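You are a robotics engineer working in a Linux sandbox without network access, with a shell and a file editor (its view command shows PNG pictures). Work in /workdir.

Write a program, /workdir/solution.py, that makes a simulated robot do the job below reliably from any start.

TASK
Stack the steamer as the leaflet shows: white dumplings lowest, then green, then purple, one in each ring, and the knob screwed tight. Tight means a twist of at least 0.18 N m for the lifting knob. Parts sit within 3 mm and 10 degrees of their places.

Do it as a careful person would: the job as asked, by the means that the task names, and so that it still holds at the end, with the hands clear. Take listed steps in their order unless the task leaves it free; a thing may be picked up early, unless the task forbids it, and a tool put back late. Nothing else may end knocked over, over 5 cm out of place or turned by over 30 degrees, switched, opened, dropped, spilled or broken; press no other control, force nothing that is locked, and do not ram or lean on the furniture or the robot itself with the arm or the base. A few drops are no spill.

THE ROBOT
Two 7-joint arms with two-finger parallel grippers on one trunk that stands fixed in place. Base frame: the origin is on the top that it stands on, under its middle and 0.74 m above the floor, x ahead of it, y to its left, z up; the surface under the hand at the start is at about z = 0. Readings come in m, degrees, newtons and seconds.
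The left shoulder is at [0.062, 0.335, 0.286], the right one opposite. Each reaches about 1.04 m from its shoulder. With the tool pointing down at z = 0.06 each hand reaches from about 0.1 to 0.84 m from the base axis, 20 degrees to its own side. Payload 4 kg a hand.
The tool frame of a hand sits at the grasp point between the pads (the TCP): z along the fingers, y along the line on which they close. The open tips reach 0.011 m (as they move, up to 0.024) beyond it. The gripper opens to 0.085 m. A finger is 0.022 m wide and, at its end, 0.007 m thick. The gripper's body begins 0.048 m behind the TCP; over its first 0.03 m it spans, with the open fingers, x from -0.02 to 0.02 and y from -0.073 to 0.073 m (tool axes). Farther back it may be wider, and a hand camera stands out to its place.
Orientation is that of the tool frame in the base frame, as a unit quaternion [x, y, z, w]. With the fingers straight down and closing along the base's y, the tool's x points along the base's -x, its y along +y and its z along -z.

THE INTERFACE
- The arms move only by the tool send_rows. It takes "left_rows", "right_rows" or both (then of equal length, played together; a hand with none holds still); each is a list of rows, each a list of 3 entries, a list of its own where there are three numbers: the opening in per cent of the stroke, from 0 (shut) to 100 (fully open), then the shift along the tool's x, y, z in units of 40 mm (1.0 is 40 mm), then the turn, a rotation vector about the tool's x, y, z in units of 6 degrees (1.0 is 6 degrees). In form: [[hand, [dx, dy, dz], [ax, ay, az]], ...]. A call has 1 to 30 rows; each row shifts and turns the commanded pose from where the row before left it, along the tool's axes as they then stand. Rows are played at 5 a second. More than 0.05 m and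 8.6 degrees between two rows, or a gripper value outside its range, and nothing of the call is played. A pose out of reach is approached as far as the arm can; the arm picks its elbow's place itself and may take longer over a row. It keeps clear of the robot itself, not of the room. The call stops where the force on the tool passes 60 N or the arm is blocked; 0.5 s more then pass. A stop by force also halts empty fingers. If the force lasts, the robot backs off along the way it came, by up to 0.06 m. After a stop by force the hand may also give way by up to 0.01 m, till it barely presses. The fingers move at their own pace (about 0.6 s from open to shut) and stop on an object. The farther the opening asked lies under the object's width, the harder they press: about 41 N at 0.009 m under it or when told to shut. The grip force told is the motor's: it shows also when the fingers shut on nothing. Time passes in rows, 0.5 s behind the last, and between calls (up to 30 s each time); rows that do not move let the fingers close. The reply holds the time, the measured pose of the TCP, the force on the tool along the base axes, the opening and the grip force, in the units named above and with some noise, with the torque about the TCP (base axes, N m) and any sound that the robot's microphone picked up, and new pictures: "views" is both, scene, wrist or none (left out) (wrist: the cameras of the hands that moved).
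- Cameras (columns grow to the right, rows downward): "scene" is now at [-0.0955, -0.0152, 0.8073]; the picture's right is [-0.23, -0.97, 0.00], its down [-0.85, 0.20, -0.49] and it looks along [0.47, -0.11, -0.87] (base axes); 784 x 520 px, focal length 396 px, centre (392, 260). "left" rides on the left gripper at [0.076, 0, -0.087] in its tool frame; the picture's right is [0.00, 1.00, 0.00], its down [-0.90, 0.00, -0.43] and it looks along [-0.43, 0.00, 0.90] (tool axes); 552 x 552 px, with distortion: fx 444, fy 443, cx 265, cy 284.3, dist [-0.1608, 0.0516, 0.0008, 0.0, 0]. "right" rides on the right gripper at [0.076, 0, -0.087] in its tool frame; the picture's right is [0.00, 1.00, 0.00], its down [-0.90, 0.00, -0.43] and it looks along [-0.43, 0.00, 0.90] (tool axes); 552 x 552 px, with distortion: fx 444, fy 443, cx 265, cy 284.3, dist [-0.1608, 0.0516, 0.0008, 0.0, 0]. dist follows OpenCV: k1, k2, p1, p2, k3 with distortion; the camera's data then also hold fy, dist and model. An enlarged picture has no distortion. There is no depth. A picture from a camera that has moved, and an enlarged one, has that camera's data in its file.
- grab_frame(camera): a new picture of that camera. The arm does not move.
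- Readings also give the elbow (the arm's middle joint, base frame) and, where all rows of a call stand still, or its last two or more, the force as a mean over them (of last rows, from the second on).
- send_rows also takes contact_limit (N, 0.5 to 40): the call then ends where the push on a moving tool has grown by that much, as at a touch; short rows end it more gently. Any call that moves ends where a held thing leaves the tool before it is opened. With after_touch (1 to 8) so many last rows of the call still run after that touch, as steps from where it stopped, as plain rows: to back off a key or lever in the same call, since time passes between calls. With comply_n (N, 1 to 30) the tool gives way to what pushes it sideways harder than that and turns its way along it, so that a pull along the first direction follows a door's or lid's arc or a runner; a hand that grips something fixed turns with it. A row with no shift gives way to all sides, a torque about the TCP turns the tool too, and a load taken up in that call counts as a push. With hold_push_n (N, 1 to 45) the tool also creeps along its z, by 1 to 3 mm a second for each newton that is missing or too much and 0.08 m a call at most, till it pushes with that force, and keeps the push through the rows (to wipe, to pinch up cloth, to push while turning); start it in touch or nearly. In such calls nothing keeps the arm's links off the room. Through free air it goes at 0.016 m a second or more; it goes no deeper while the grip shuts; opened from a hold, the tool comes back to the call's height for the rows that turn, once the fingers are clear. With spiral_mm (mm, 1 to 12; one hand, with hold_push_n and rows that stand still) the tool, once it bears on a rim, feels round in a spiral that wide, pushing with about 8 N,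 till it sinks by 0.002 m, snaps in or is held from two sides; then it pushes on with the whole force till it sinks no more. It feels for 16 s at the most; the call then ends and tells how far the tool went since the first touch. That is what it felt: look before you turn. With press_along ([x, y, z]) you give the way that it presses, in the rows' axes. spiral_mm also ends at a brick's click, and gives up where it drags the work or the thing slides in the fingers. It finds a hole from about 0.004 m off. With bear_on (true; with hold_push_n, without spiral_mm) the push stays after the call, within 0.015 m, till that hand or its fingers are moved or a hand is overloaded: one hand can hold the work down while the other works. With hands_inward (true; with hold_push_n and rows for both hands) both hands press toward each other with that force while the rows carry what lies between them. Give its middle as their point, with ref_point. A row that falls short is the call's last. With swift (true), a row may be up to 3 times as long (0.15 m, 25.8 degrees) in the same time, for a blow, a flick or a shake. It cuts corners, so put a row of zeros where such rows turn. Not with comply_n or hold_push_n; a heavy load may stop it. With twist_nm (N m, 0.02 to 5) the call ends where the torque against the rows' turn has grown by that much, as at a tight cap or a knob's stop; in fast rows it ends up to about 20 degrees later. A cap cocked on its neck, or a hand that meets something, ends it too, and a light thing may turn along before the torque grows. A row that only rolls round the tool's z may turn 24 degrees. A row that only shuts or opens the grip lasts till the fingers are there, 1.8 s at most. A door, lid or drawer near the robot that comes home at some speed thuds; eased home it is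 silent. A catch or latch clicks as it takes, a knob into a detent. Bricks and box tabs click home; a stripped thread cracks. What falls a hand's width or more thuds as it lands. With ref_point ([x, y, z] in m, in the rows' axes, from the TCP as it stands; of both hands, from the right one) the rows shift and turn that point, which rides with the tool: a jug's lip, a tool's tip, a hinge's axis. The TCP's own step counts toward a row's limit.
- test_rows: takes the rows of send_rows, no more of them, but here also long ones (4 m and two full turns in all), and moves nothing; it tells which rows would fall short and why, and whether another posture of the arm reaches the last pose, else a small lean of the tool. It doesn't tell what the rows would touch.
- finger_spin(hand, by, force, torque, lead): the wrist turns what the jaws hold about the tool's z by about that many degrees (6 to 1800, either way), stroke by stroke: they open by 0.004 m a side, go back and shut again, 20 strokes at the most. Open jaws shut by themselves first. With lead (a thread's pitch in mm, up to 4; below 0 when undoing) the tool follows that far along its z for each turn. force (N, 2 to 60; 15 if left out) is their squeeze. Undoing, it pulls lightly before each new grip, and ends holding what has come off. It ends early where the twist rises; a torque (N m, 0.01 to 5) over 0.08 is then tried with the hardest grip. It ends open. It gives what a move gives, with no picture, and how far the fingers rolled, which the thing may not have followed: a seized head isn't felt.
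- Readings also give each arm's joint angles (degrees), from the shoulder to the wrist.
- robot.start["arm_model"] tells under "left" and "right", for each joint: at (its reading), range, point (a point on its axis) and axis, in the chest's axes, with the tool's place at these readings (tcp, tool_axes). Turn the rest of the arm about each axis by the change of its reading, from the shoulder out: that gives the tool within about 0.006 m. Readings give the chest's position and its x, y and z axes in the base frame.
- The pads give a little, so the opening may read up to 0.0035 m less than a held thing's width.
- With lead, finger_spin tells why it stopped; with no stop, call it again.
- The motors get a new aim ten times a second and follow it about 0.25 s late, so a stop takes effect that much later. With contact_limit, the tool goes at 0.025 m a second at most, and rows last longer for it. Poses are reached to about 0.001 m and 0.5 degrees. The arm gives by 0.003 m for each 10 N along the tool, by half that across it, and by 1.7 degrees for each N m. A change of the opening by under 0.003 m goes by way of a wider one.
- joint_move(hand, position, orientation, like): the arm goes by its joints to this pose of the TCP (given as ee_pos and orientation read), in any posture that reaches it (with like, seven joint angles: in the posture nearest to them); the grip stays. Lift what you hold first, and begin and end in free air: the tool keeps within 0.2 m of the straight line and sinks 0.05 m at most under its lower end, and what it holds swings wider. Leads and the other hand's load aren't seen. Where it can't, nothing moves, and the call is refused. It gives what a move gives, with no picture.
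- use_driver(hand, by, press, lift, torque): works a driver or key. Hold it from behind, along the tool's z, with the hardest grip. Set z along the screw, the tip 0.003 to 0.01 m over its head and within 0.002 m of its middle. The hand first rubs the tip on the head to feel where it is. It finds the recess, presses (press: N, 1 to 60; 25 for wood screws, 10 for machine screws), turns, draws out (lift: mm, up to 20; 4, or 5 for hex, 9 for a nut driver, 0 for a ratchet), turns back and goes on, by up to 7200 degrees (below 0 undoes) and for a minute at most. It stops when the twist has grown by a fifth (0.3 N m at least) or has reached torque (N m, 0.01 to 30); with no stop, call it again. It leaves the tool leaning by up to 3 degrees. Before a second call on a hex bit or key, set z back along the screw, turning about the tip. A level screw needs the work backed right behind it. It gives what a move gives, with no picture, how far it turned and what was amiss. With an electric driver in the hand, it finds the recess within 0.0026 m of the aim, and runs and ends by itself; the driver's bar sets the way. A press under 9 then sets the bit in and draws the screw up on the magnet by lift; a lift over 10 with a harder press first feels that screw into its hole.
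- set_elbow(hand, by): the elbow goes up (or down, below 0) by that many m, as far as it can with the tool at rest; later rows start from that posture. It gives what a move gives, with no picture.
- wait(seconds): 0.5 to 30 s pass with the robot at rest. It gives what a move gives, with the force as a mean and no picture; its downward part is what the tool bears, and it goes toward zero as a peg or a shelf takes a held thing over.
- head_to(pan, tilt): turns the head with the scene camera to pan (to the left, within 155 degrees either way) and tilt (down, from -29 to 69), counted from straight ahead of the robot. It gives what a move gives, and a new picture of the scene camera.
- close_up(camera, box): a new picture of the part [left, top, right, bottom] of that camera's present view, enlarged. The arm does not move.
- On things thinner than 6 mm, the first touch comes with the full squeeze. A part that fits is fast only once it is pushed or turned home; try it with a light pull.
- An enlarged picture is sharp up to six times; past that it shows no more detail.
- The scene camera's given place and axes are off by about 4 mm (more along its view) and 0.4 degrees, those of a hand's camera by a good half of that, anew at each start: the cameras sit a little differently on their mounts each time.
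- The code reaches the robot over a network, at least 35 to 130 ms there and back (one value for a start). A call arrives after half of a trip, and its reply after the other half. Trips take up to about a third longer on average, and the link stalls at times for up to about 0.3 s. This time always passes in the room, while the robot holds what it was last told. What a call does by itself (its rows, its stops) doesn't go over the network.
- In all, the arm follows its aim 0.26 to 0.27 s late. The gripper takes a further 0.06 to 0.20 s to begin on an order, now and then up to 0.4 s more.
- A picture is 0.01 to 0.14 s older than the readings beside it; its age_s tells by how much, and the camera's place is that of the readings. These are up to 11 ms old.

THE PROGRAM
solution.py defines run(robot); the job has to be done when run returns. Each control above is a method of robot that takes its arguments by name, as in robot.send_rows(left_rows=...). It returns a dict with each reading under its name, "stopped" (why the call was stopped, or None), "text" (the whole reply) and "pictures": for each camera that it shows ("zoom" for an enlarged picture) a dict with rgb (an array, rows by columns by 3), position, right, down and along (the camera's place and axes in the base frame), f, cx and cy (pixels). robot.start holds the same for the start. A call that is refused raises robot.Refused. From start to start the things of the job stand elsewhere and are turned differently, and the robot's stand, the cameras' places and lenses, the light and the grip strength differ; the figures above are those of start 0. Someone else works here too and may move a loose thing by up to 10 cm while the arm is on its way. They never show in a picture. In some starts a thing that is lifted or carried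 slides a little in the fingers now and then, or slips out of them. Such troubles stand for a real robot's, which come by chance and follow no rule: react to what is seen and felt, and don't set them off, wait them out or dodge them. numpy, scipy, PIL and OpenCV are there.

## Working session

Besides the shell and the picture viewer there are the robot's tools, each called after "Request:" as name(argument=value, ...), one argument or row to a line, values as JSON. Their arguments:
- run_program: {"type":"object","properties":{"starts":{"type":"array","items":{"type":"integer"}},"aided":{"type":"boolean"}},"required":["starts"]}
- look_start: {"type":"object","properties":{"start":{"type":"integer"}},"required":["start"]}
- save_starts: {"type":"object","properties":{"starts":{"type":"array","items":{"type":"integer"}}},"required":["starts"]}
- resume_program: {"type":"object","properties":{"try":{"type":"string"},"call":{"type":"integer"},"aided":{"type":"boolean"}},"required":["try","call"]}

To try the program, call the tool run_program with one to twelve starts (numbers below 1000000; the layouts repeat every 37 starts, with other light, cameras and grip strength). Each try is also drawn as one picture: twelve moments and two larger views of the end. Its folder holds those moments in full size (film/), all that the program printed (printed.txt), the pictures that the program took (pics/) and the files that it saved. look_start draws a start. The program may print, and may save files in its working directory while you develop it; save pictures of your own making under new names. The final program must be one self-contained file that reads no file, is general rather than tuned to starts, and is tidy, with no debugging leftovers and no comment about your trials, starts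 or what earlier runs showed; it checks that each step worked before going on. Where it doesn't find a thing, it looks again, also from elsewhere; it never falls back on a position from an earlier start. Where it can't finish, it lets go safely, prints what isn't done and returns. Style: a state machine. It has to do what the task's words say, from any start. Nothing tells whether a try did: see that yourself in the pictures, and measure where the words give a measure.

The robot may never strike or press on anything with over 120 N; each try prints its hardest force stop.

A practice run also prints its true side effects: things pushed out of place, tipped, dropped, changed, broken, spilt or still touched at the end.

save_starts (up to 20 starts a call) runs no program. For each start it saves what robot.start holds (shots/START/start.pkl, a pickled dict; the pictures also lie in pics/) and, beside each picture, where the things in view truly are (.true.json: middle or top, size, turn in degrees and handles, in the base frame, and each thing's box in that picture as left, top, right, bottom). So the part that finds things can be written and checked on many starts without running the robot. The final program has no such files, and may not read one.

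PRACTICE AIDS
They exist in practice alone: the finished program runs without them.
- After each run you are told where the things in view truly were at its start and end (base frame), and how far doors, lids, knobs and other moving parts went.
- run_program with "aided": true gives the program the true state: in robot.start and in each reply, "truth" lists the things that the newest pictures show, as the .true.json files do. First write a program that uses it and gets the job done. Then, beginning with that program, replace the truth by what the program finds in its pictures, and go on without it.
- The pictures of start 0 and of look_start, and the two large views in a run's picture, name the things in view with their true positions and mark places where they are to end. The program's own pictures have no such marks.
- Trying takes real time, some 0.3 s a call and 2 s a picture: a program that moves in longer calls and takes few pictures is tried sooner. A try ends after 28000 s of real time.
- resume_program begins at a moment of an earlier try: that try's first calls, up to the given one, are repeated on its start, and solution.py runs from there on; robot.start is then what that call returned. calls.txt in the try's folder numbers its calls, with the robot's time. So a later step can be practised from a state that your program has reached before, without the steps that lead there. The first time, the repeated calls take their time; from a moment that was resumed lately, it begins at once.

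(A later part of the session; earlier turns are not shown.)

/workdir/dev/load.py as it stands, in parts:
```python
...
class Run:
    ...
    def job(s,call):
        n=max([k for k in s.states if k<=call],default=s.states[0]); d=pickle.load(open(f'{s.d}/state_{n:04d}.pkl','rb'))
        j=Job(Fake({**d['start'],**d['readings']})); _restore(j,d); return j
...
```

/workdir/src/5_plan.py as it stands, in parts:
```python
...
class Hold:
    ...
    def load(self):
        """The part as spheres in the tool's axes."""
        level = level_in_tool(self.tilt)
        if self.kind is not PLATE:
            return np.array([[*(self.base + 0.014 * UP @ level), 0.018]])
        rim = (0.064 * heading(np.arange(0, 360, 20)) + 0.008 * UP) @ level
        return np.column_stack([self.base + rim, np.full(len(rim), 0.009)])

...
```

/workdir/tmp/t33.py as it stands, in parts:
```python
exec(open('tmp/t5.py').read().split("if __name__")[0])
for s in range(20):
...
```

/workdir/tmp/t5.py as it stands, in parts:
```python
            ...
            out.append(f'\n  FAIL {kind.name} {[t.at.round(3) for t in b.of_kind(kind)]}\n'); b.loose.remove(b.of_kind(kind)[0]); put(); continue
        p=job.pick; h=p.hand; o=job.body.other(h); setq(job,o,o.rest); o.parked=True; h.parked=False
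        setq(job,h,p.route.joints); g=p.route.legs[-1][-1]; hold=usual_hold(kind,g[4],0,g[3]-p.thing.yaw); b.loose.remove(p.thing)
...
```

```bash
cd /workdir && sed -n 1,542p src/2_view.py
```

```text
# ---------------------------------------------------------------- the cameras

def band(value, low, high, soft):
    """1 well inside the bounds, 0 well outside, and a ramp of width `soft` across each."""
    return np.clip(np.minimum(value - low, high - value) / soft + 0.5, 0, 1)


def lookup(image, pixels):
    """The image's values at these (..., 2) pixel places; 0 outside it."""
    flat = pixels.reshape(-1, 2).astype(np.float32)
    padded = np.resize(flat, (-(-len(flat) // 1024), 1024, 2))
    values = cv2.remap(image, padded, None, cv2.INTER_LINEAR)
    return values.reshape(-1, *image.shape[2:])[:len(flat)].reshape(*pixels.shape[:-1], *image.shape[2:])


class View:
    """A picture with its camera.

    `mount` corrects the camera's place (a shift and a rotation vector in its own axes),
    `tint` is the tone that the table's wood has in this camera.  `robot` (spheres as x, y, z,
    radius) and `blinds` (convex bodies, each as points) hide what lies behind them.
    """

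    def __init__(self, picture, mount=np.zeros(6), tint=np.zeros(3), robot=(), blinds=()):
        self.picture = picture
        self.size = np.array(picture["rgb"].shape[1::-1])
        axes = np.column_stack([picture["right"], picture["down"], picture["along"]])
        self.position = np.asarray(picture["position"], float) + axes @ mount[:3]
        self.axes = axes @ Rotation.from_rotvec(mount[3:]).as_matrix()
        self.focal = np.array([picture["f"], picture.get("fy", picture["f"])])
        self.centre = np.array([picture["cx"], picture["cy"]])
        self.lens = np.asarray(picture.get("dist", np.zeros(5)), float)
        self.tint = tint
        self.robot = robot
        self.blinds = blinds
        self.maps = {}

    def project(self, points):
        """The pixels of these points; far outside the picture for those it cannot show."""
        local = (points - self.position) @ self.axes
        depth = np.maximum(local[..., 2], 1e-6)
        x, y = np.clip(local[..., 0] / depth, -3, 3), np.clip(local[..., 1] / depth, -3, 3)
        if self.lens.any():
            k1, k2, p1, p2, k3 = self.lens
            r2 = np.minimum(x * x + y * y, 1.5)
            scale = 1 + r2 * (k1 + r2 * (k2 + r2 * k3))
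            x, y = (x * scale + 2 * p1 * x * y + p2 * (r2 + 2 * x * x),
                    y * scale + p1 * (r2 + 2 * y * y) + 2 * p2 * x * y)
        return np.stack([x, y], -1) * self.focal + self.centre

    def on_plane(self, pixels, point, normal=UP):
        """Where the rays through these pixels meet a plane."""
        flat = ((pixels - self.centre) / self.focal).reshape(-1, 1, 2)
        ideal = cv2.undistortPointsIter(flat, np.eye(3), self.lens, None, None, (3, 20, 1e-8))
        rays = np.column_stack([ideal[:, 0], np.ones(len(flat))]) @ self.axes.T
        return self.position + rays * ((point - self.position) @ normal / (rays @ normal))[:, None]

    def scale_at(self, point):
        """Pixels for each metre at that point."""
        return self.focal[0] / max((point - self.position) @ self.axes[:, 2], 0.02)

    def sample(self, image, points):
        return lookup(image, self.project(points))

    @cached_property
    def smooth(self):
        return cv2.GaussianBlur(self.picture["rgb"].astype(np.float32), (0, 0), 0.7)

    @cached_property
    def tone(self):
        """Logarithms of red to green, of blue to green and of the brightness, less the tint."""
        red, green, blue = cv2.split(self.smooth + 4)
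        tone = np.log(np.dstack([red / green, blue / green, (red + green + blue) / 3]))
        return (tone - self.tint).astype(np.float32)

    @cached_property
    def clear(self):
        """1 where neither the robot nor a blind hides the parts on the table."""
        mask = np.ones(self.size[::-1], np.float32)
        for *centre, radius in self.robot:
            radius += 0.0015 + 0.15 * radius
            offset = centre - self.position
            distance = np.linalg.norm(offset)
            if offset @ self.axes[:, 2] < 0.25 * distance or distance < 1.3 * radius:
                continue
            across = np.linalg.svd(offset[None])[2][1:]
            rim = heading(np.arange(0, 360, 22.5))[:, :2] @ across
            rim *= radius / np.sqrt(1 - (radius / distance) ** 2)
            rim = np.maximum(centre + rim, (-np.inf, -np.inf, TALLEST))
            cv2.fillConvexPoly(mask, cv2.convexHull(self.project(rim).astype(np.int32)), 0)
        for points in self.blinds:
            offsets = points - self.position
            points = points[offsets @ self.axes[:, 2] > 0.4 * np.linalg.norm(offsets, axis=1)]
            if len(points) > 3:
                cv2.fillConvexPoly(mask, cv2.convexHull(self.project(points).astype(np.int32)), 0)
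        return mask

    def likeness(self, colour):
        """How well each pixel fits a colour, from 0 to 1."""
        if colour not in self.maps:
            self.maps[colour] = likeness(self.tone, colour).astype(np.float32)
        return self.maps[colour]

    def relief(self, colour):
        """A map that falls by about 1 or more across the edge of a part of that colour."""
        if (colour, "relief") not in self.maps:
            self.maps[colour, "relief"] = relief(self.tone, colour).astype(np.float32)
        return self.maps[colour, "relief"]


def likeness(tone, colour):
    red, blue, light = np.moveaxis(tone, -1, 0)
    far = 9.0
    if colour == "wood":
        return band(red, -0.07, 0.14, 0.02) * band(blue, -0.22, 0.11, 0.02) * band(light, -0.6, far, 0.1)
    if colour == "green":
        return band(red, -far, -0.2, 0.15) * band(blue, -far, -0.17, 0.2)
    if colour == "purple":
        return band(red, 0.07, 0.5, 0.12) * band(blue, 0.4, far, 0.2)
    if colour == "red":
        return band(red, 0.42, far, 0.3) * band(light, -1.9, far, 0.2)
    if colour == "blue":
        return band(red, -far, -0.29, 0.06) * band(blue, 0.3, far, 0.06)
    if colour == "white":
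        return band(red, -0.27, -0.04, 0.05) * band(blue, 0.03, 0.33, 0.06) * band(light, -0.6, far, 0.2)
    grey = band(red, -0.29, -0.04, 0.05) * band(blue, 0.11, 0.42, 0.06)
    if colour == "steel":
        return grey * band(light, -0.5, far, 0.1)
    if colour == "slate":
        return np.maximum(grey * band(light, -far, -0.3, 0.1), band(light, -far, -1.0, 0.1))
    dark = band(light, -far, -0.85, 0.3) * band(red, -0.45, 0.25, 0.1)
    return np.maximum(dark, grey * band(light, -far, -0.5, 0.2))


def relief(tone, colour):
    red, blue, light = np.moveaxis(tone, -1, 0)
    if colour == "white":
        shade = np.minimum(light + 0.2, 0)
        return -np.sqrt(((red + 0.12) / 0.09) ** 2 + ((blue - 0.15) / 0.09) ** 2 + (shade / 0.35) ** 2)
    if colour == "black":
        return likeness(tone, colour) - light / 0.8
    if colour == "steel":
        return likeness(tone, colour)
    if colour == "bright":
        return light / 0.3
    return {"green": -red - blue, "purple": red + blue, "red": red}[colour] / 0.6


def level_grid(centre, half_size, step):
    """Points of a level square grid; rows run along x and columns along y."""
    ticks = np.arange(-half_size, half_size + step / 2, step)
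    x, y = np.meshgrid(ticks, ticks, indexing="ij")
    return centre + np.stack([x, y, np.zeros_like(x)], -1)


def wood_tint(view, points):
    """The tone of the table top: the commonest of the warm tones at these places."""
    tones = view.sample(view.tone, points)[view.sample(view.clear, points) > 0.99]
    warmth = tones[:, 0] - tones[:, 1]
    tint = np.median(tones[warmth >= np.percentile(warmth, 80)], 0)
    for _ in range(5):
        gaps = np.linalg.norm(tones[:, :2] - tint[:2], axis=1)
        tint = np.median(tones[gaps <= max(0.12, gaps.min())], 0)
    return view.tint + tint


def peaks(score, spacing, least):
    """The local maxima of a map that reach `least`, highest first, as (row, column)."""
    score = score.copy()
    found = []
    while score.max() >= least and len(found) < 40:
        row, column = np.unravel_index(np.argmax(score), score.shape)
        found.append((row, column))
        cv2.circle(score, (int(column), int(row)), int(spacing), -1, -1)
    return found


def disc_score(like, valid, inner, outer):
    """How much more a disc fits a colour than the band round it, over the valid cells."""
    reach = int(np.ceil(outer[1]))
    radius = np.hypot(*np.mgrid[-reach:reach + 1, -reach:reach + 1])
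    means = []
    for kernel in (radius <= inner, (radius >= outer[0]) & (radius <= outer[1])):
        kernel = (kernel / kernel.sum()).astype(np.float32)
        means.append(cv2.filter2D(like * valid, -1, kernel)
                     / np.maximum(cv2.filter2D(valid, -1, kernel), 0.4))
    return means[0] - means[1]


# -- round parts, by their outlines

SEEN = 0.45                 # the share of a part's outline that has to fit where it is expected


def outline(view, kind, base, axis=UP, count=72):
    """Points on a part's outline as this camera sees it, and their outward normals in the picture."""
    across = np.linalg.svd(np.asarray(axis)[None])[2][1:]
    circle = heading(np.arange(0, 360, 7.5))[:, :2] @ across
    points = np.vstack([base + MM * (r * circle + h * axis) for r, h in kind.outline])
    pixels = view.project(points)
    hull = cv2.convexHull(pixels.astype(np.float32), returnPoints=False)[:, 0]
    hull = np.append(hull, hull[0])
    way = np.append(0, np.cumsum(np.linalg.norm(np.diff(pixels[hull], axis=0), axis=1)))
    stops = np.linspace(0, way[-1], count, endpoint=False)
    rim = np.column_stack([np.interp(stops, way, points[hull, k]) for k in range(3)])
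    pixels = view.project(rim)
    along = np.roll(pixels, -1, 0) - np.roll(pixels, 1, 0)
    normals = along[:, ::-1] * [1, -1] / (np.linalg.norm(along, axis=1)[:, None] + 1e-9)
    return rim, normals * np.sign(np.sum(normals * (pixels - pixels.mean(0))))


def edge_fit(view, colour, rim, normals, shifts, reach):
    """For each shift of an outline: the share of it that lies on an edge of that colour, and the
    share that is in view."""
    pixels = view.project(rim + shifts[:, None])
    inside, outside = pixels - reach * normals, pixels + reach * normals
    seen = lookup(view.clear, outside)
    edge = np.tanh(1.5 * np.maximum(lookup(view.relief(colour), inside) - lookup(view.relief(colour), outside), 0))
    in_view = seen.mean(1)
    return (edge * seen).mean(1) / np.maximum(in_view, 0.35), in_view


def fit_outline(view, kind, base, axis=UP, span=0.008, ways=np.eye(3)[:2]):
    """Slide a part along two directions till its outline fits the picture.

    Returns its base, the share of the outline that fits and the share that is in view.
    """
    scale = view.scale_at(base)
    while True:
        rim, normals = outline(view, kind, base, axis)
        shifts = level_grid(np.zeros(3), span, span / 6).reshape(-1, 3)[:, :2] @ ways
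        reach = max(1.6, span / 6 * scale)
        score, in_view = edge_fit(view, kind.colour, rim, normals, shifts, reach)
        near_best = np.maximum(score - 0.97 * score.max(), 0) + 1e-12
        if span * scale < 3:
            best = np.argmax(score)
            return base + near_best @ shifts / near_best.sum(), score[best], in_view[best]
        base = base + shifts[np.argmax(score)]
        span /= 3


def face_and_ground(view, kind, base, axis):
    """Pixels all over a part's visible face, and in a band round it."""
    rim, normals = outline(view, kind, base, axis, 36)
    pixels, scale = view.project(rim), view.scale_at(base)
    return (np.vstack([pixels.mean(0) + share * (pixels - pixels.mean(0)) for share in (0.3, 0.55, 0.8)]),
            np.vstack([pixels + normals * (1.5 + gap * scale) for gap in (0.002, 0.005)]))


def colour_shares(view, kind, base, axis=UP):
    """The shares of a part's visible face, and of a band round it, that have its colour."""
    return [(lookup(view.likeness(kind.colour), where) * lookup(view.clear, where)).sum()
            / max(lookup(view.clear, where).sum(), 20) for where in face_and_ground(view, kind, base, axis)]


@dataclass
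class Sighting:
    """Where a view puts a small part, and how well its outline and its face bear that out."""

    at: np.ndarray
    fit: float
    in_view: float
    face: float
    contrast: float
    stands_out: bool

    @property
    def confirms(self):
        """Whether this will do for a part that is expected there.  Shade dulls a colour, but not its contrast."""
        if self.fit <= SEEN:
            return False
        return self.face > (0.3 if self.fit > 0.55 else 0.5) or (self.face > 0.02 and self.contrast > 1)


def fit_small(view, thing):
    """Fit a small part near its spot, standing or lying as it is thought to.

    An upright sleeve on dark ground is known by its bore, if the view is close enough to show that.
    """
    kind = thing.kind
    offset, axis = kind.resting(thing.lean, thing.yaw)
    base, fit, in_view = fit_outline(view, kind, thing.at + offset, axis, span=0.009)
    stands_out = colour_shares(view, kind, base, axis)[1] < (fit - 0.62 if kind is SLEEVE else 0.35)
    if kind is SLEEVE and not thing.lean and (fit < 0.8 or not stands_out) and view.scale_at(base) > 1000:
        by_bore = fit_outline(view, BORE, thing.at, span=0.009)
        if by_bore[1] > max(fit + 0.1, 0.88):
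            base, fit, in_view, stands_out = *by_bore, True
    face, ground = (np.median(lookup(view.relief(kind.colour), where))
                    for where in face_and_ground(view, kind, base, axis))
    return Sighting(base - offset, fit, in_view, colour_shares(view, kind, base, axis)[0], face - ground, stands_out)


def knob_hole(view, base, axis):
    """1 if the dark hole under a knob shows, -1 if it should but does not, and 0 if it is turned away."""
    towards = view.position - base
    if towards @ axis > -0.4 * np.linalg.norm(towards):
        return 0
    across = np.linalg.svd(axis[None])[2][1:]
    circle = heading(np.arange(0, 360, 30))[:, :2] @ across
    middles = base + level_grid(np.zeros(3), 0.003, 0.001).reshape(-1, 1, 3)[..., :2] @ across
    hole, neck = (view.sample(view.tone, middles + radius * circle)[..., 2] for radius in (0.0015, 0.006))
    return 1 if (np.sort(neck)[:, 1] - hole.mean(1)).max() > 0.3 else -1


def how_it_rests(views, thing):
    """The spot, lean and yaw of a small part that fit these views best, and how well they fit."""
    options = []
    for lean, yaw in thing.kind.ways_to_rest(24):
        offset, axis = thing.kind.resting(lean, yaw)
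        sightings = [fit_small(view, Thing(thing.kind, thing.at, yaw, lean)) for view in views]
        fits = [seen.fit + 1e-6 for seen in sightings]
        spot = np.average([seen.at for seen in sightings], 0, fits)
        # The knob has much the same outline either way up.
        holes = [knob_hole(view, seen.at + offset, axis) for view, seen in zip(views, sightings) if thing.kind is KNOB]
        options.append((spot, lean, yaw, np.mean(fits) + 0.03 * (lean == 0) + 0.06 * sum(holes)))
    return max(options, key=lambda option: option[-1])


def likely_places(view, room, kind, centre, half_size):
    """Where a square of the table shows a patch like a small part's, or like a sleeve's bore."""
    step = 0.002
    cues = [(view.likeness(kind.colour), 0.015, 0.85 * kind.radius, kind.radius + np.array([0.008, 0.016]))]
    if kind is SLEEVE:
        cues.append((view.relief("black"), TRAY_FLOOR + SLEEVE.height, 0.0045, np.array([0.0075, 0.01])))
    places = []
    for image, height, inner, outer in cues:
        grid = level_grid(np.array([*centre[:2], height]), half_size, step)
        pixels = view.project(grid)
        score = disc_score(lookup(image, pixels), lookup(view.clear, pixels), inner / step, outer / step)
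        score *= room.on_table(grid) * (lookup(view.likeness(kind.colour), pixels) > 0.5)
        places += [grid[cell] for cell in peaks(score, 1.6 * kind.radius / step, 0.3)]
    return places


def find_small(view, bench, kind, centre, half_size):
    """The parts of a small kind that show in a square of the table, the clearest first.

    They are taken to stand upright unless one of that kind has been dropped.
    """
    dropped, found = kind in bench.dropped, []
    for place, (lean, yaw) in product(likely_places(view, bench.room, kind, centre, half_size),
                                      kind.ways_to_rest(12) if dropped else [(0, 0.0)]):
        thing = Thing(kind, bench.spot_under(place), yaw, lean, doubtful=dropped)
        seen = fit_small(view, thing)
        # Dark edges and the robot's own fingers can pass for half a sleeve.
        if (seen.fit > (0.7 if lean else 0.5) and seen.face > 0.65 and seen.stands_out
                and seen.in_view > (0.8 if kind is SLEEVE else 0.45)):
            thing.at = seen.at
            found.append((seen.fit * seen.face * min(seen.in_view + 0.2, 1), thing))
    things = []
    for _, thing in sorted(found, key=lambda entry: -entry[0]):
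        if all(apart(thing.at, other.at) > 1.6 * kind.radius for other in things):
            things.append(thing)
    return things


# -- plates, by their steam holes

def find_dots(view, centre, half_size):
    """The pixels of the small dark dots on a level steel face round `centre`."""
    step = 0.0004
    grid = level_grid(centre, half_size, step)
    pixels = view.project(grid)
    grey = lookup(view.smooth.mean(2), pixels)
    kernel = cv2.getStructuringElement(cv2.MORPH_ELLIPSE, (13, 13))
    around = cv2.morphologyEx(grey, cv2.MORPH_CLOSE, kernel)
    depth = (around - grey) / (around + 10)
    mask = (depth > np.maximum(0.55 * cv2.dilate(depth, kernel), 0.12)) & (around > 45)
    _, _, stats, middles = cv2.connectedComponentsWithStats(mask.astype(np.uint8))
    width, height, area = stats[1:, 2:].T
    round_dot = ((area >= 10) & (np.maximum(width, height) <= 12)
                 & (np.maximum(width, height) <= 1.8 * np.minimum(width, height))
                 & (area > 0.55 * width * height))
    middles = middles[1:][round_dot]
    if not len(middles):
        return np.zeros((0, 2))
    return view.project(lookup(grid.astype(np.float32), middles).astype(float))


def holes_shown(view, ring, yaw):
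    """The share of a ring's steam holes that show; a dumpling in the ring covers them all."""
    dots, grey = ring + RING_DOTS @ about_z(yaw).T, view.smooth.mean(2)
    around = np.sort(view.sample(grey, dots[:, None] + 0.0026 * heading(np.arange(0, 360, 60))))[:, 1]
    return np.mean((around - view.sample(grey, dots)) / (around + 10) > 0.04)


def plate_axes(yaw, lean):
    """A plate's axes for its yaw and a small lean (a level rotation vector in radians)."""
    return Rotation.from_rotvec([*lean, 0]).as_matrix() @ about_z(yaw)


@dataclass
class PlateFit:
    at: np.ndarray
    yaw: float
    axes: np.ndarray
    dots: np.ndarray        # the matched dots, in the plate's own axes
    pixels: np.ndarray

    @property
    def lean(self):
        return np.degrees(np.arccos(min(self.axes[2, 2], 1)))


def match_dots(view, pixels, at, axes, within):
    """Pairs of a plate's dots and the pixels that lie on them."""
    local = (view.on_plane(pixels, at + PLATE_SKIN * axes[:, 2], axes[:, 2]) - at) @ axes
    gaps = apart(local[:, None], PLATE_DOTS[None])
    paired = gaps.min(1) < within
    return PLATE_DOTS[gaps.argmin(1)[paired]], pixels[paired]


def vote_plate(view, pixels, near, span, lean):
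    """The base and yaw of a plate with this lean that explain the most dots."""
    axes = plate_axes(0, lean)
    local = ((view.on_plane(pixels, near + PLATE_SKIN * axes[:, 2], axes[:, 2]) - near) @ axes)[:, :2]
    cell = 0.001
    cells = 2 * int(span / cell) + 1
    best = (0, near, 0.0)
    for yaw in np.arange(0, 90, 1.5):
        middles = (local[:, None] - (PLATE_DOTS @ about_z(yaw).T)[None, :, :2]).reshape(-1, 2)
        index = np.round(middles / cell).astype(int) + cells // 2
        index = index[((index >= 0) & (index < cells)).all(1)]
        votes = np.bincount(index @ [cells, 1], minlength=cells * cells).reshape(cells, cells)
        votes = cv2.GaussianBlur(votes.astype(np.float32), (3, 3), 0.9)
        if votes.max() > best[0]:
            middle = (np.array(np.unravel_index(np.argmax(votes), votes.shape)) - cells // 2) * cell
            best = (votes.max(), near + axes[:, :2] @ middle, yaw)
    return best


def find_plate(view, near, span, free=False, leans=((0.0, 0.0),), least=22):
    """Find a plate whose base is within `span` of `near`.

    It is taken as level and at that height unless `free`.  `leans` are the leans to start from.
    """
    pixels = find_dots(view, near + PLATE_SKIN * UP, span + PLATE.radius)
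    if len(pixels) < least:
        return None
    (_, at, yaw), lean = max(((vote_plate(view, pixels, near, span, lean), lean) for lean in leans),
                             key=lambda entry: entry[0][0])
    values = np.array([*at, np.radians(yaw), *lean])
    loose = [0, 1, 2, 3, 4, 5] if free else [0, 1, 3]

    def pose(some):
        values[loose] = some
        return values[:3].copy(), plate_axes(np.degrees(values[3]), values[4:])

    def misses(some):
        at, axes = pose(some)
        return (view.project(at + dots @ axes.T) - seen).ravel()

    for within in (0.0018, 0.0015, 0.001):
        dots, seen = match_dots(view, pixels, *pose(values[loose]), within)
        if len(dots) < least:
            return None
        pose(least_squares(misses, values[loose], loss="soft_l1", x_scale=0.01).x)
    at, axes = pose(values[loose])
    return PlateFit(at, np.degrees(values[3]), axes, dots, seen)


def find_plate_again(view, before, span, least=22):
    """Find a level plate within `span` of where it was, or else where it has been moved to.

    Part of a moved plate can pass for one in the old place, so a far better fit that overlaps it wins.
    """
    near, far = find_plate(view, before, span, least=least), find_plate(view, before, MOVED, least=least + 4)
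    if near and far and apart(near.at, far.at) < 1.5 * PLATE.radius and len(far.dots) >= len(near.dots) + 10:
        return far
    return near or far


def find_plate_propped(view, spot):
    """Find a plate near a spot that has come down on something, level or with one edge, or None."""
    slopes = np.radians((0, 7, 14))
    fits = [find_plate(view, spot + max(PLATE.radius * slope, 0.008) * UP, MOVED, free=True,
                       leans=slope * heading(np.arange(0, 360, 45 if slope else 360))[:, :2]) for slope in slopes]
    fits.append(find_plate(view, spot, MOVED, free=True))
    fit = max(filter(None, fits), key=lambda fit: len(fit.dots), default=None)
    return fit if fit and (fit.lean > 2.5 or fit.at[2] > spot[2] + 0.006) else None


def calibrate_mount(sightings, height):
    """A hand camera's mount from several (view, PlateFit) of one plate that lies level at that height.

    Returns the mount and the worst miss, counted in the arm's usual errors.
    """
    def misses(mount):
        places, turns = [], []
        for view, fit in sightings:
            mounted = View(view.picture, mount)
            turn = mounted.axes @ view.axes.T
            axes = turn @ fit.axes
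            places.append(mounted.position + turn @ (fit.at - view.position))
            turns.append([*axes[:2, 2], np.radians(wrap(bearing(axes[:, 0]) - sightings[0][1].yaw, 90))])
        places = places - np.append(np.mean(places, 0)[:2], height)
        turns = turns - np.mean(turns, 0) * UP
        return np.concatenate([places.ravel() / 0.0004, turns.ravel() / 0.0026, mount[:3] / 0.0025, mount[3:] / 0.004])

    result = least_squares(misses, np.zeros(6), x_scale=0.001)
    return result.x, np.abs(result.fun[:-6]).max()


def align_mount(sightings):
    """The scene camera's mount from (picture, pixel, true place) of a few things.

    One of them may have been moved since its picture, so each is also left out in turn.
    """
    def misses(mount, trusted):
        gaps = [View(picture, mount).on_plane(pixel, place)[0, :2] - place[:2]
                for picture, pixel, place in trusted]
        left_out = [4.0 * (len(sightings) - len(trusted))]
        return np.concatenate([np.ravel(gaps) / 0.0007, mount[:3] / 0.008, mount[3:] / 0.008, left_out])

    fits = [least_squares(misses, np.zeros(6), x_scale=0.001, args=(sightings[:k] + sightings[k + 1:],))
            for k in range(len(sightings) + 1)]
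    return min(fits, key=lambda fit: fit.cost).x


# -- the rod, by its square section seen from above

def fit_rod(view, near):
    """The rod's middle and the yaw of its faces, and how clearly they show."""
    side = np.linspace(-0.42, 0.42, 12) * ROD_SIDE
    light = view.tone[..., 2].copy()
    centre, yaw, span, turn = np.array([*near[:2], ROD_SHOULDER]), 45.0, 0.003, 45.0
    for _ in range(3):
        shifts = level_grid(np.zeros(3), span, span / 8).reshape(-1, 1, 3)
        reach = max(span / 8, 0.00015)
        options = []
        for angle in yaw + np.linspace(-turn, turn, 19):
            normals = np.repeat(heading(angle + np.arange(0, 360, 90)), len(side), 0)
            rim = centre + normals * ROD_SIDE / 2 + np.cross(UP, normals) * np.tile(side, 4)[:, None]
            step = (view.sample(light, rim + shifts + reach * normals)
                    - view.sample(light, rim + shifts - reach * normals))
            score = (np.abs(step) / (np.abs(step) + 0.3)).mean(1)
            options.append((score.max(), angle, centre + shifts[np.argmax(score), 0]))
        score, yaw, centre = max(options, key=lambda entry: entry[0])
        span, turn = span / 4, turn / 5
    return centre * [1, 1, 0], yaw, score
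```

```bash
cd /workdir && python -c "
import json
for t in json.load(open('shots/13/pics/000_scene.true.json'))['things']: print(t['name'],t['centre'],t.get('foot_top_z'),t.get('yaw'))
"; cat src/1_parts.py
```

```text
steamer stand [0.298, 0.149, 0.093] [0.0, 0.186] -90.0
steaming plate [0.416, 0.512, 0.013] [0.004, 0.021] -70.0
white dumpling [0.197, -0.068, 0.019] [0.004, 0.034] 69.0
white dumpling [0.307, -0.163, 0.019] [0.004, 0.034] -11.0
white dumpling [0.284, -0.069, 0.019] [0.004, 0.034] -68.0
white dumpling [0.419, 0.075, 0.015] [0.0, 0.03] 17.0
spacer sleeve [0.412, 0.218, 0.016] [0.0, 0.031] 99.0
steaming plate [0.416, 0.346, 0.013] [0.004, 0.021] -35.0
green dumpling [0.367, -0.303, 0.015] [0.0, 0.03] -134.0
green dumpling [0.449, -0.234, 0.015] [0.0, 0.03] -3.0
green dumpling [0.361, -0.02, 0.019] [0.004, 0.034] 102.0
green dumpling [0.087, -0.173, 0.015] [0.0, 0.03] -163.0
spacer sleeve [0.283, 0.314, 0.02] [0.004, 0.035] 0.0
steaming plate [0.25, 0.512, 0.013] [0.004, 0.021] -90.0
purple dumpling [0.504, -0.203, 0.015] [0.0, 0.03] 86.0
purple dumpling [0.213, -0.271, 0.015] [0.0, 0.03] -44.0
"""Stack the dumpling steamer as its leaflet shows and screw the knob tight.

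The file is laid out from the bottom up: the parts, the cameras, the arms, the
route planner, and last the state machine that does the job.

Lengths are in metres and angles in degrees unless a name says otherwise.  A
hand's pose is the vector (x, y, z, azimuth, tilt): the azimuth is where the
hand's camera side points, and a positive tilt swings the fingertips that way.
The line on which the fingers close always stays level.
"""
from contextlib import suppress
from dataclasses import dataclass, field
from enum import Enum, auto
from functools import cached_property
from itertools import product

import cv2
import numpy as np
from scipy.optimize import least_squares
from scipy.spatial.transform import Rotation

# ---------------------------------------------------------------- the parts

MM = 0.001
UP = np.array([0.0, 0.0, 1.0])
HANDS = ("left", "right")


@dataclass(frozen=True)
class Kind:
    """A kind of part: its outline as (radius, height) in mm, and how it is gripped."""

    name: str
    colour: str
    count: int
    outline: tuple
    width: float = 0.0      # between the pads
    gap: float = 0.0        # how far the fingers open for it
    squeeze: float = 0.0    # the opening asked for to hold it
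    foot: float = 0.0       # the pads' lowest corner over the part's base
    tilts: tuple = ()       # the hand's tilts with which it can be put on the stand
    leans: tuple = ()       # how far from upright it can come to rest after a fall

    @property
    def radius(self):
        return max(r for r, _ in self.outline) * MM

    @property
    def height(self):
        return max(h for _, h in self.outline) * MM

    @property
    def waist(self):
        """The height of its widest part."""
        return np.mean([h for r, h in self.outline if r * MM == self.radius]) * MM

    @property
    def both_ends_alike(self):
        return np.isclose(self.waist, self.height / 2)

    def resting(self, lean, yaw):
        """Its base, counted from the spot under its waist, and its axis when it leans towards `yaw`."""
        up, out = np.cos(np.radians(lean)), np.sin(np.radians(lean))
        lowest = min(h * up - r * out for r, h in self.outline) * MM
        return -self.waist * out * heading(yaw) - lowest * UP, up * UP + out * heading(yaw)

    def waist_height(self, lean):
        base, axis = self.resting(lean, 0.0)
        return (base + self.waist * axis)[2]

    def ways_to_rest(self, yaws):
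        """Upright, and each way of lying at so many yaws, as (lean, yaw)."""
        turn = 180 if self.both_ends_alike else 360
        return [(0, 0.0), *product(self.leans, np.linspace(0, turn, yaws, endpoint=False))]


def dumpling(colour):
    outline = ((16, 0), (18.4, 4), (19.6, 8.5), (19.6, 12.7), (18.3, 17), (15.5, 21.4),
               (10.6, 25.5), (4.4, 30.5))
    return Kind(f"{colour} dumpling", colour, 4, outline, 0.038, 0.054, 0.034, 0.0058,
                (-16, -25, -35), (122, 143))


STAND = Kind("stand", "steel", 1, ((74, 0), (74, 12)))
PLATE = Kind("plate", "steel", 3, ((72, 0), (72, 2)), 0.022, 0.031, 0.0, 0.004, (50,))
SLEEVE = Kind("sleeve", "black", 3, ((11, 0), (11, 31)), 0.022, 0.038, 0.0, 0.012, (50,), (90,))
KNOB = Kind("knob", "red", 1, ((11, 0), (17.4, 5), (17.4, 18), (13, 21), (5, 22.5)),
            0.035, 0.052, 0.0, 0.006, (0,), (90, 180))
BORE = Kind("sleeve's bore", "black", 3, ((6.2, 31),))
ROD_END = Kind("rod's end", "bright", 1, ((2, 186),))
DUMPLINGS = tuple(dumpling(colour) for colour in ("white", "green", "purple"))
SMALL = (*DUMPLINGS, SLEEVE, KNOB)

# The leaflet's steps as (part, tier).
STEPS = tuple((kind, tier) for tier, filling in enumerate(DUMPLINGS)
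              for kind in (PLATE, filling, filling, filling, filling, SLEEVE)) + ((KNOB, 3),)

COLLAR_TOP = 0.028          # the lowest plate rests here
TIER = 0.048                # one hub and one sleeve
HUB_HEIGHT = 0.017
PLATE_SKIN = 0.002
RING_CIRCLE = 0.046
ROD_SIDE = 0.008
ROD_SHOULDER = 0.166        # the square section ends here
ROD_TOP = 0.186
KNOB_LOOSE = 0.179          # the knob's base when it rests on the thread's first turn
TRAY_FLOOR = 0.004
TRAY_RIM = 0.0135
TALLEST = 0.031             # of the small parts
MOVED = 0.11                # how far from its place a part may turn up
TABLE_WIDTH = 1.195
LEAFLET_WIDTH = 0.42
LEAFLET_LENGTH = 0.31
LEAFLET_LEAN = 28.0


def heading(azimuth):
    """The level unit vector(s) at that azimuth."""
    angle = np.radians(azimuth)
    return np.stack([np.cos(angle), np.sin(angle), np.zeros_like(angle)], -1)


def bearing(vector):
    return np.degrees(np.arctan2(vector[..., 1], vector[..., 0]))


def wrap(angle, period=360.0):
    return (angle + period / 2) % period - period / 2


def apart(a, b):
    """The level distance between two places."""
    return np.hypot(a[..., 0] - b[..., 0], a[..., 1] - b[..., 1])


def about_z(angle):
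    return Rotation.from_euler("z", angle, degrees=True).as_matrix()


def plate_dots():
    """The steam holes of a plate whose rings lie along x and y, from the middle of its base."""
    ring = [RING_CIRCLE * heading(0) + radius * heading(angle)
            for radius, step in ((0.006, 90), (0.013, 30)) for angle in range(0, 360, step)]
    between = [radius * heading(angle) for radius, angle in
               ((0.030, 45), (0.042, 45), (0.054, 45), (0.064, 37), (0.064, 53))]
    quarter = np.array(ring + between) + PLATE_SKIN * UP
    return np.vstack([quarter @ about_z(90 * k).T for k in range(4)])


PLATE_DOTS = plate_dots()
RING_DOTS = PLATE_DOTS[:16] - PLATE_DOTS[:16].mean(0)


@dataclass(eq=False)
class Thing:
    """One part in the room: the spot under its middle, its yaw, and its lean towards that yaw."""

    kind: Kind
    at: np.ndarray
    yaw: float = 0.0
    lean: float = 0.0
    doubtful: bool = False  # it may have fallen over, and has not been looked at for that
    misses: int = 0         # how often the fingers have failed to grip it

    @property
    def may_lie(self):
        return self.doubtful or self.lean > 0
```

View /workdir/shots/13/pics/000_scene.png

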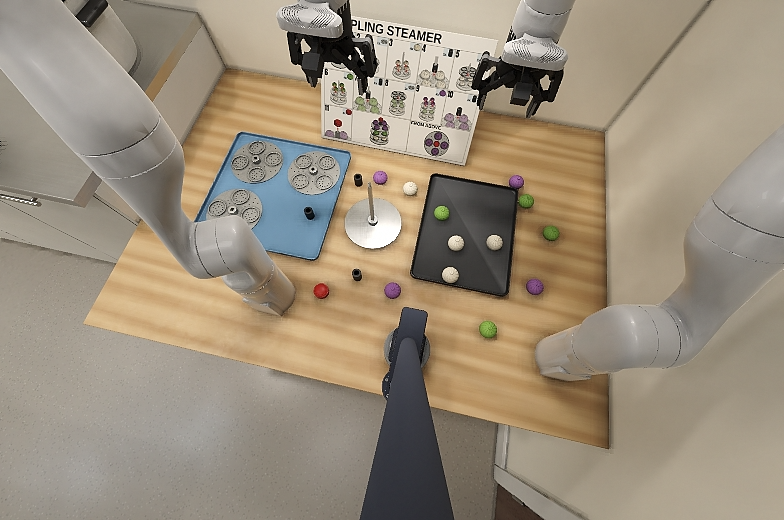

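```bash
cd /workdir && python - <<'E'
s=open('tmp/t5.py').read()
s=s.replace("p=job.pick; h=p.hand;","p=job.pick; kind=p.thing.kind; h=p.hand;")
open('tmp/t5.py','w').write(s)
E
time python tmp/t5.py 13; grep -n "rests" runs/034_start57/printed.txt | tail -20; cat dev/hooks.py
```

```text
13 parkl:1 parkr:1 whL*^15(1s) whL*22(1s) plL2(0s)i0 whL4(0s)i1 whL2(0s)i0 whL4(1s)i1 whR^2(2s)i0 slL^8(2s)i0 plR^4(1s)i0 grR2(2s)i0 grR1(2s)i0 grL^6(2s)i1 grL3(1s)i1 slR^14(1s)i0 plL^6(0s)i1 puL1(0s)i0 puL1(0s)i0 puR^2(1s)i0 puL^9(1s)i1 slL8(1s)i0 knR*^13(4s) knR2(0s)i0 total 27s
348:    rests 572 3 purple dumpling (array([0.2261, 0.1493, 0.    ]), 0, 0.0, np.float32(0.94417435)) ('purple d', [0.226, 0.149, 0.015], 98.0, 0)
367:    rests 607 3 purple dumpling (array([0.2408, 0.1544, 0.    ]), 0, 0.0, np.float32(0.9427547)) ('purple d', [0.24, 0.155, 0.015], 105.0, 0)
386:    rests 647 2 sleeve (array([0.2206, 0.2205, 0.    ]), 0, 0.0, np.float32(0.9704467)) ('white du', [0.313, 0.149, 0.046], 75.0, 0)
411:    rests 705 3 sleeve (array([0.341 , 0.3494, 0.004 ]), 90, np.float64(52.5), np.float32(0.9038934)) ('white du', [0.36, 0.195, 0.046], 28.0, 0)
429:    rests 739 3 sleeve (array([ 0.3717, -0.0354,  0.004 ]), 0, 0.0, np.float32(0.5503921)) ('white du', [0.359, 0.102, 0.046], -47.0, 0)
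437:    rests 761 3 sleeve (array([ 0.371 , -0.0394,  0.004 ]), 0, 0.0, np.float32(0.5380482)) ('spacer s', [0.37, -0.036, 0.02], -172.0, 180)
445:    rests 781 3 sleeve (array([ 0.371 , -0.0373,  0.004 ]), 0, 0.0, np.float32(0.5636392)) ('white du', [0.359, 0.102, 0.046], -47.0, 0)
453:    rests 810 3 sleeve (array([ 0.3695, -0.0369,  0.004 ]), 0, 0.0, np.float32(0.50112927)) ('white du', [0.359, 0.102, 0.046], -47.0, 0)
461:    rests 849 3 sleeve (array([ 0.3699, -0.0372,  0.004 ]), 0, 0.0, np.float32(0.50730956)) ('white du', [0.359, 0.102, 0.046], -47.0, 0)


# ======== development only
import time as _time, traceback as _tb, pickle as _pk, io as _io, base64 as _b64, zlib as _zl
np.set_printoptions(precision=4,suppress=True,linewidth=200)
_N=[0]; _JOB=[None]; _PICS=[]
def _truth(body,at,n=1):
    T=getattr(body,'truth',None) or []
    T=sorted(T,key=lambda t:np.hypot(t['centre'][0]-at[0],t['centre'][1]-at[1])+abs(t['centre'][2]-at[2])*0.3)
    return [(t['name'][:8],t['centre'],t['yaw'],t['tilt']) for t in T[:n]]
_call=Body.call
def _dcall(self,control,**a):
    _N[0]+=1
    try: r=_call(self,control,**a)
    except Exception as e:
        print('   !',_N[0],control,'raised',repr(e)[:200]); raise
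    if r.get('truth'): self.truth=r['truth']
    if r.get('pictures'): _PICS.append((_N[0],next(iter(r['pictures'])),r.get('truth'),self.spheres()))
    h=a.get('hand') or ('left' if 'left_rows' in a else 'right')
    if control in('send_rows','joint_move') and _JOB[0] and _JOB[0].bench:
        hd=self.hands[HANDS.index(h)]; gp=[float(Obstacles(boxes=[b]).gap(hd.spheres()[None])[0]) for b in _JOB[0].bench.room.furniture()]
        if min(gp[:5])<0.012 or min(gp)<0.002: print('   gap',_N[0],h,np.round(gp,3))
    if 'leant' in r['text']: print('   LEANT',_N[0],[(k,v) for k,v in r.items() if 'leant' in k])
    if control=='test_rows' and 'fall short' in r['text']: print('   T',_N[0],r['text'][:260].replace('\n',' '))
    elif control in('finger_spin',) or r.get('stopped') or 'out of reach' in r['text'] or r.get('sound') or r.get('sounds') or (control=='send_rows' and ('contact_limit' in a or 'twist_nm' in a or 'hold_push_n' in a)):
        print('   c',_N[0],control,h,r.get(h+'_ee_pos'),'F',r.get(h+'_ft_force'),'M',r.get(h+'_moment'),'op',r.get(h+'_opening'),r.get(h+'_finger_force'),(r.get('stopped') or '').replace('the force on the tool changed by as much as was asked','TOUCH')[:70].split(';')[0],{k:v for k,v in r.items() if not k.startswith(('left','right','chest','head','clock','text','pictures','stopped','truth','stops so','hardest press'))}, 'OUT' if 'out of reach' in r['text'] else '')
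    return r
Body.call=_dcall
def _wrap_state(name):
    f=getattr(Job,name)
    def g(self):
        _JOB[0]=self
        t=_time.process_time(); n=_N[0]
        try:
            _pk.dump(_dump(self),open(f'state_{n:04d}.pkl','wb')) if name in('choose','screw_tight','set_knob','recover','carry','inspect','search','examine') else None
        except Exception as e: print('dump failed',repr(e))
        print(f"[{self.body.readings.get('clock',0):6.1f}] #{n} {name}")
        try: r=f(self)
        except Exception as e:
            print('    RAISED',repr(e)[:200] if isinstance(e,(Slipped,Hindered,CannotFinish,self.body.robot.Refused)) else _tb.format_exc()); raise
        dt=_time.process_time()-t
        if name=='choose' and r is State.APPROACH:
            p=self.pick; print('    pick',p.hand.name,p.thing.kind.name,p.thing.at,'grip',p.route.legs[-1][-1,3:],'cost %.1f'%p.cost,'rest' if p.from_rest else '','ASIDE' if p.aside else '','SWING %d'%p.swing if p.thing.lean else '','cpu %.1f'%dt)
        elif dt>2: print('    cpu %.1f'%dt)
        if name in('find_stand','take_stock','search') and self.bench.stand is not None:
            print('    stand',self.bench.stand.at,round(self.bench.stand.yaw,1),{k.name[:6]:len(self.bench.of_kind(k)) for k in (PLATE,*SMALL)})
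        if name=='take_stock':
            r_=self.bench.room; print('    mount',self.body.mounts['scene'],'room',round(r_.back,3),round(r_.left,3),round(r_.right,3),r_.leaflet.centre,len(r_.trays))
        if name=='calibrate': print('    mounts',self.body.mounts['left'],self.body.mounts['right'])
        if name=='measure_rod': print('    stand',self.bench.stand.at,round(self.bench.stand.yaw,1),_truth(self.body,self.bench.stand.at+0.09*UP))
        if name=='inspect' and self.bench.top_plate:
            b=self.bench; print('    stacked',len(b.stacked),'stand',b.stand.at,round(b.stand.yaw,1),'offs',[round(1000*float(apart(b.rings(),t.at).min()),1) for t in b.top_dumplings()],'loose on it',[(t.kind.name,round(1000*float(apart(b.rings(),t.at).min()),1)) for t in b.loose if apart(t.at,b.stand.at)<0.072])
        return r
    setattr(Job,name,g)
for _s in State: _wrap_state(_s.name.lower())
_sight=Job.sight
def _dsight(self,thing):
    a=thing.at; r=_sight(self,thing); print('    sight',_N[0],r,thing.at,'d',(thing.at-a)[:2]*1000,*_truth(self.body,thing.at+0.015*UP)); return r
Job.sight=_dsight
_shp=Job.see_held_plate
def _dshp(self):
    a=self.hold; r=_shp(self); b=self.hold; print('    held',_N[0],r,(b.base-a.base)*1000,'tilt %.1f turn %.1f'%(b.tilt-a.tilt,b.turn-a.turn)); return r
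Job.see_held_plate=_dshp
_fd=Hand.feel_down
def _dfd(self,pose,force,beyond=0.003):
    r=_fd(self,pose,force,beyond); print('    felt',None if r is None else round(r*1000,1),'off',(self.pose-pose)[:2]*1000); return r
Hand.feel_down=_dfd
_kh=Job.knob_height
def _dkh(self,hand):
    r=_kh(self,hand); print('    knob height',_N[0],r); return r
Job.knob_height=_dkh
_hir=how_it_rests
def how_it_rests(views,thing):
    r=_hir(views,thing); print('    rests',_N[0],len(views),thing.kind.name,r,*_truth(_JOB[0].body,r[0]+0.015*UP)); return r
_KINDS={k.name:k for k in (STAND,PLATE,*SMALL)}
def _plain(v):
    if isinstance(v,Kind): return ('K',v.name)
    if isinstance(v,(Thing,Box,Room,Hold,Route)): return ('O',type(v).__name__,{k:_plain(x) for k,x in vars(v).items()})
    if isinstance(v,list): return [_plain(x) for x in v]
    if isinstance(v,set): return ('S',[_plain(x) for x in v])
    return v
def _obj(v):
    if isinstance(v,tuple) and len(v)>1 and isinstance(v[0],str) and v[0]=='K': return _KINDS[v[1]]
    if isinstance(v,tuple) and len(v)>1 and isinstance(v[0],str) and v[0]=='O': return globals()[v[1]](**{k:_obj(x) for k,x in v[2].items()})
    if isinstance(v,list): return [_obj(x) for x in v]
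    if isinstance(v,tuple) and len(v)>1 and isinstance(v[0],str) and v[0]=='S': return {_obj(x) for x in v[1]}
    return v
def _dump(j):
    b=j.bench; p=j.pick
    return dict(bench={k:_plain(v) for k,v in vars(b).items()},mounts=j.body.mounts,tints=j.body.tints,hold=_plain(j.hold),goal=j.goal,hint=j.hint,tight=j.tight,refused=j.refused,
        pick=p and (p.cost,p.hand.name,_plain(p.thing),_plain(p.route),p.from_rest,p.aside,p.swing),
        hands=[{k:v for k,v in vars(h).items() if k not in('body','arm')} for h in j.body.hands],
        start={k:v for k,v in j.body.robot.start.items() if k in('arm_model','chest position','chest axes')},
        readings={k:v for k,v in j.body.readings.items() if k!='pictures'})
def _restore(j,d):
    j.bench=Bench(None); vars(j.bench).update({k:_obj(v) for k,v in d['bench'].items()})
    j.body.mounts,j.body.tints,j.hold,j.goal,j.hint,j.refused=d['mounts'],d['tints'],_obj(d['hold']),d['goal'],d['hint'],d['refused']
    for h,v in zip(j.body.hands,d['hands']): vars(h).update(v)
    p=d['pick']
    if p: j.pick=Pick(p[0],j.body.hands[HANDS.index(p[1])],_obj(p[2]),_obj(p[3]),p[4],p[5],(*p,0)[6])
    j.measured={j.bench.stand}; j.tight=d.get('tight',False)
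_RESUME=None
def run(robot):
    try:
        if _RESUME:
            d=_pk.loads(_zl.decompress(_b64.b64decode(_RESUME[1])))
            for k,v in d['start'].items(): robot.start.setdefault(k,v)
            for k,v in d['readings'].items(): robot.start.setdefault(k,v)
            _N[0]=_RESUME[2]
            j=_JOB[0]=Job(robot); _restore(j,d); j.state=State[_RESUME[0].upper()]; j.run()
        else: Job(robot).run()
    except Exception: print(_tb.format_exc())
    _pk.dump(_PICS,open('pics.pkl','wb'))
    j=_JOB[0]; print(' '*2600); print('END stacked',len(j.bench.stacked),'clock',j.body.readings.get('clock'))
real	0m29.186s
user	0m29.209s
sys	0m0.160s
```

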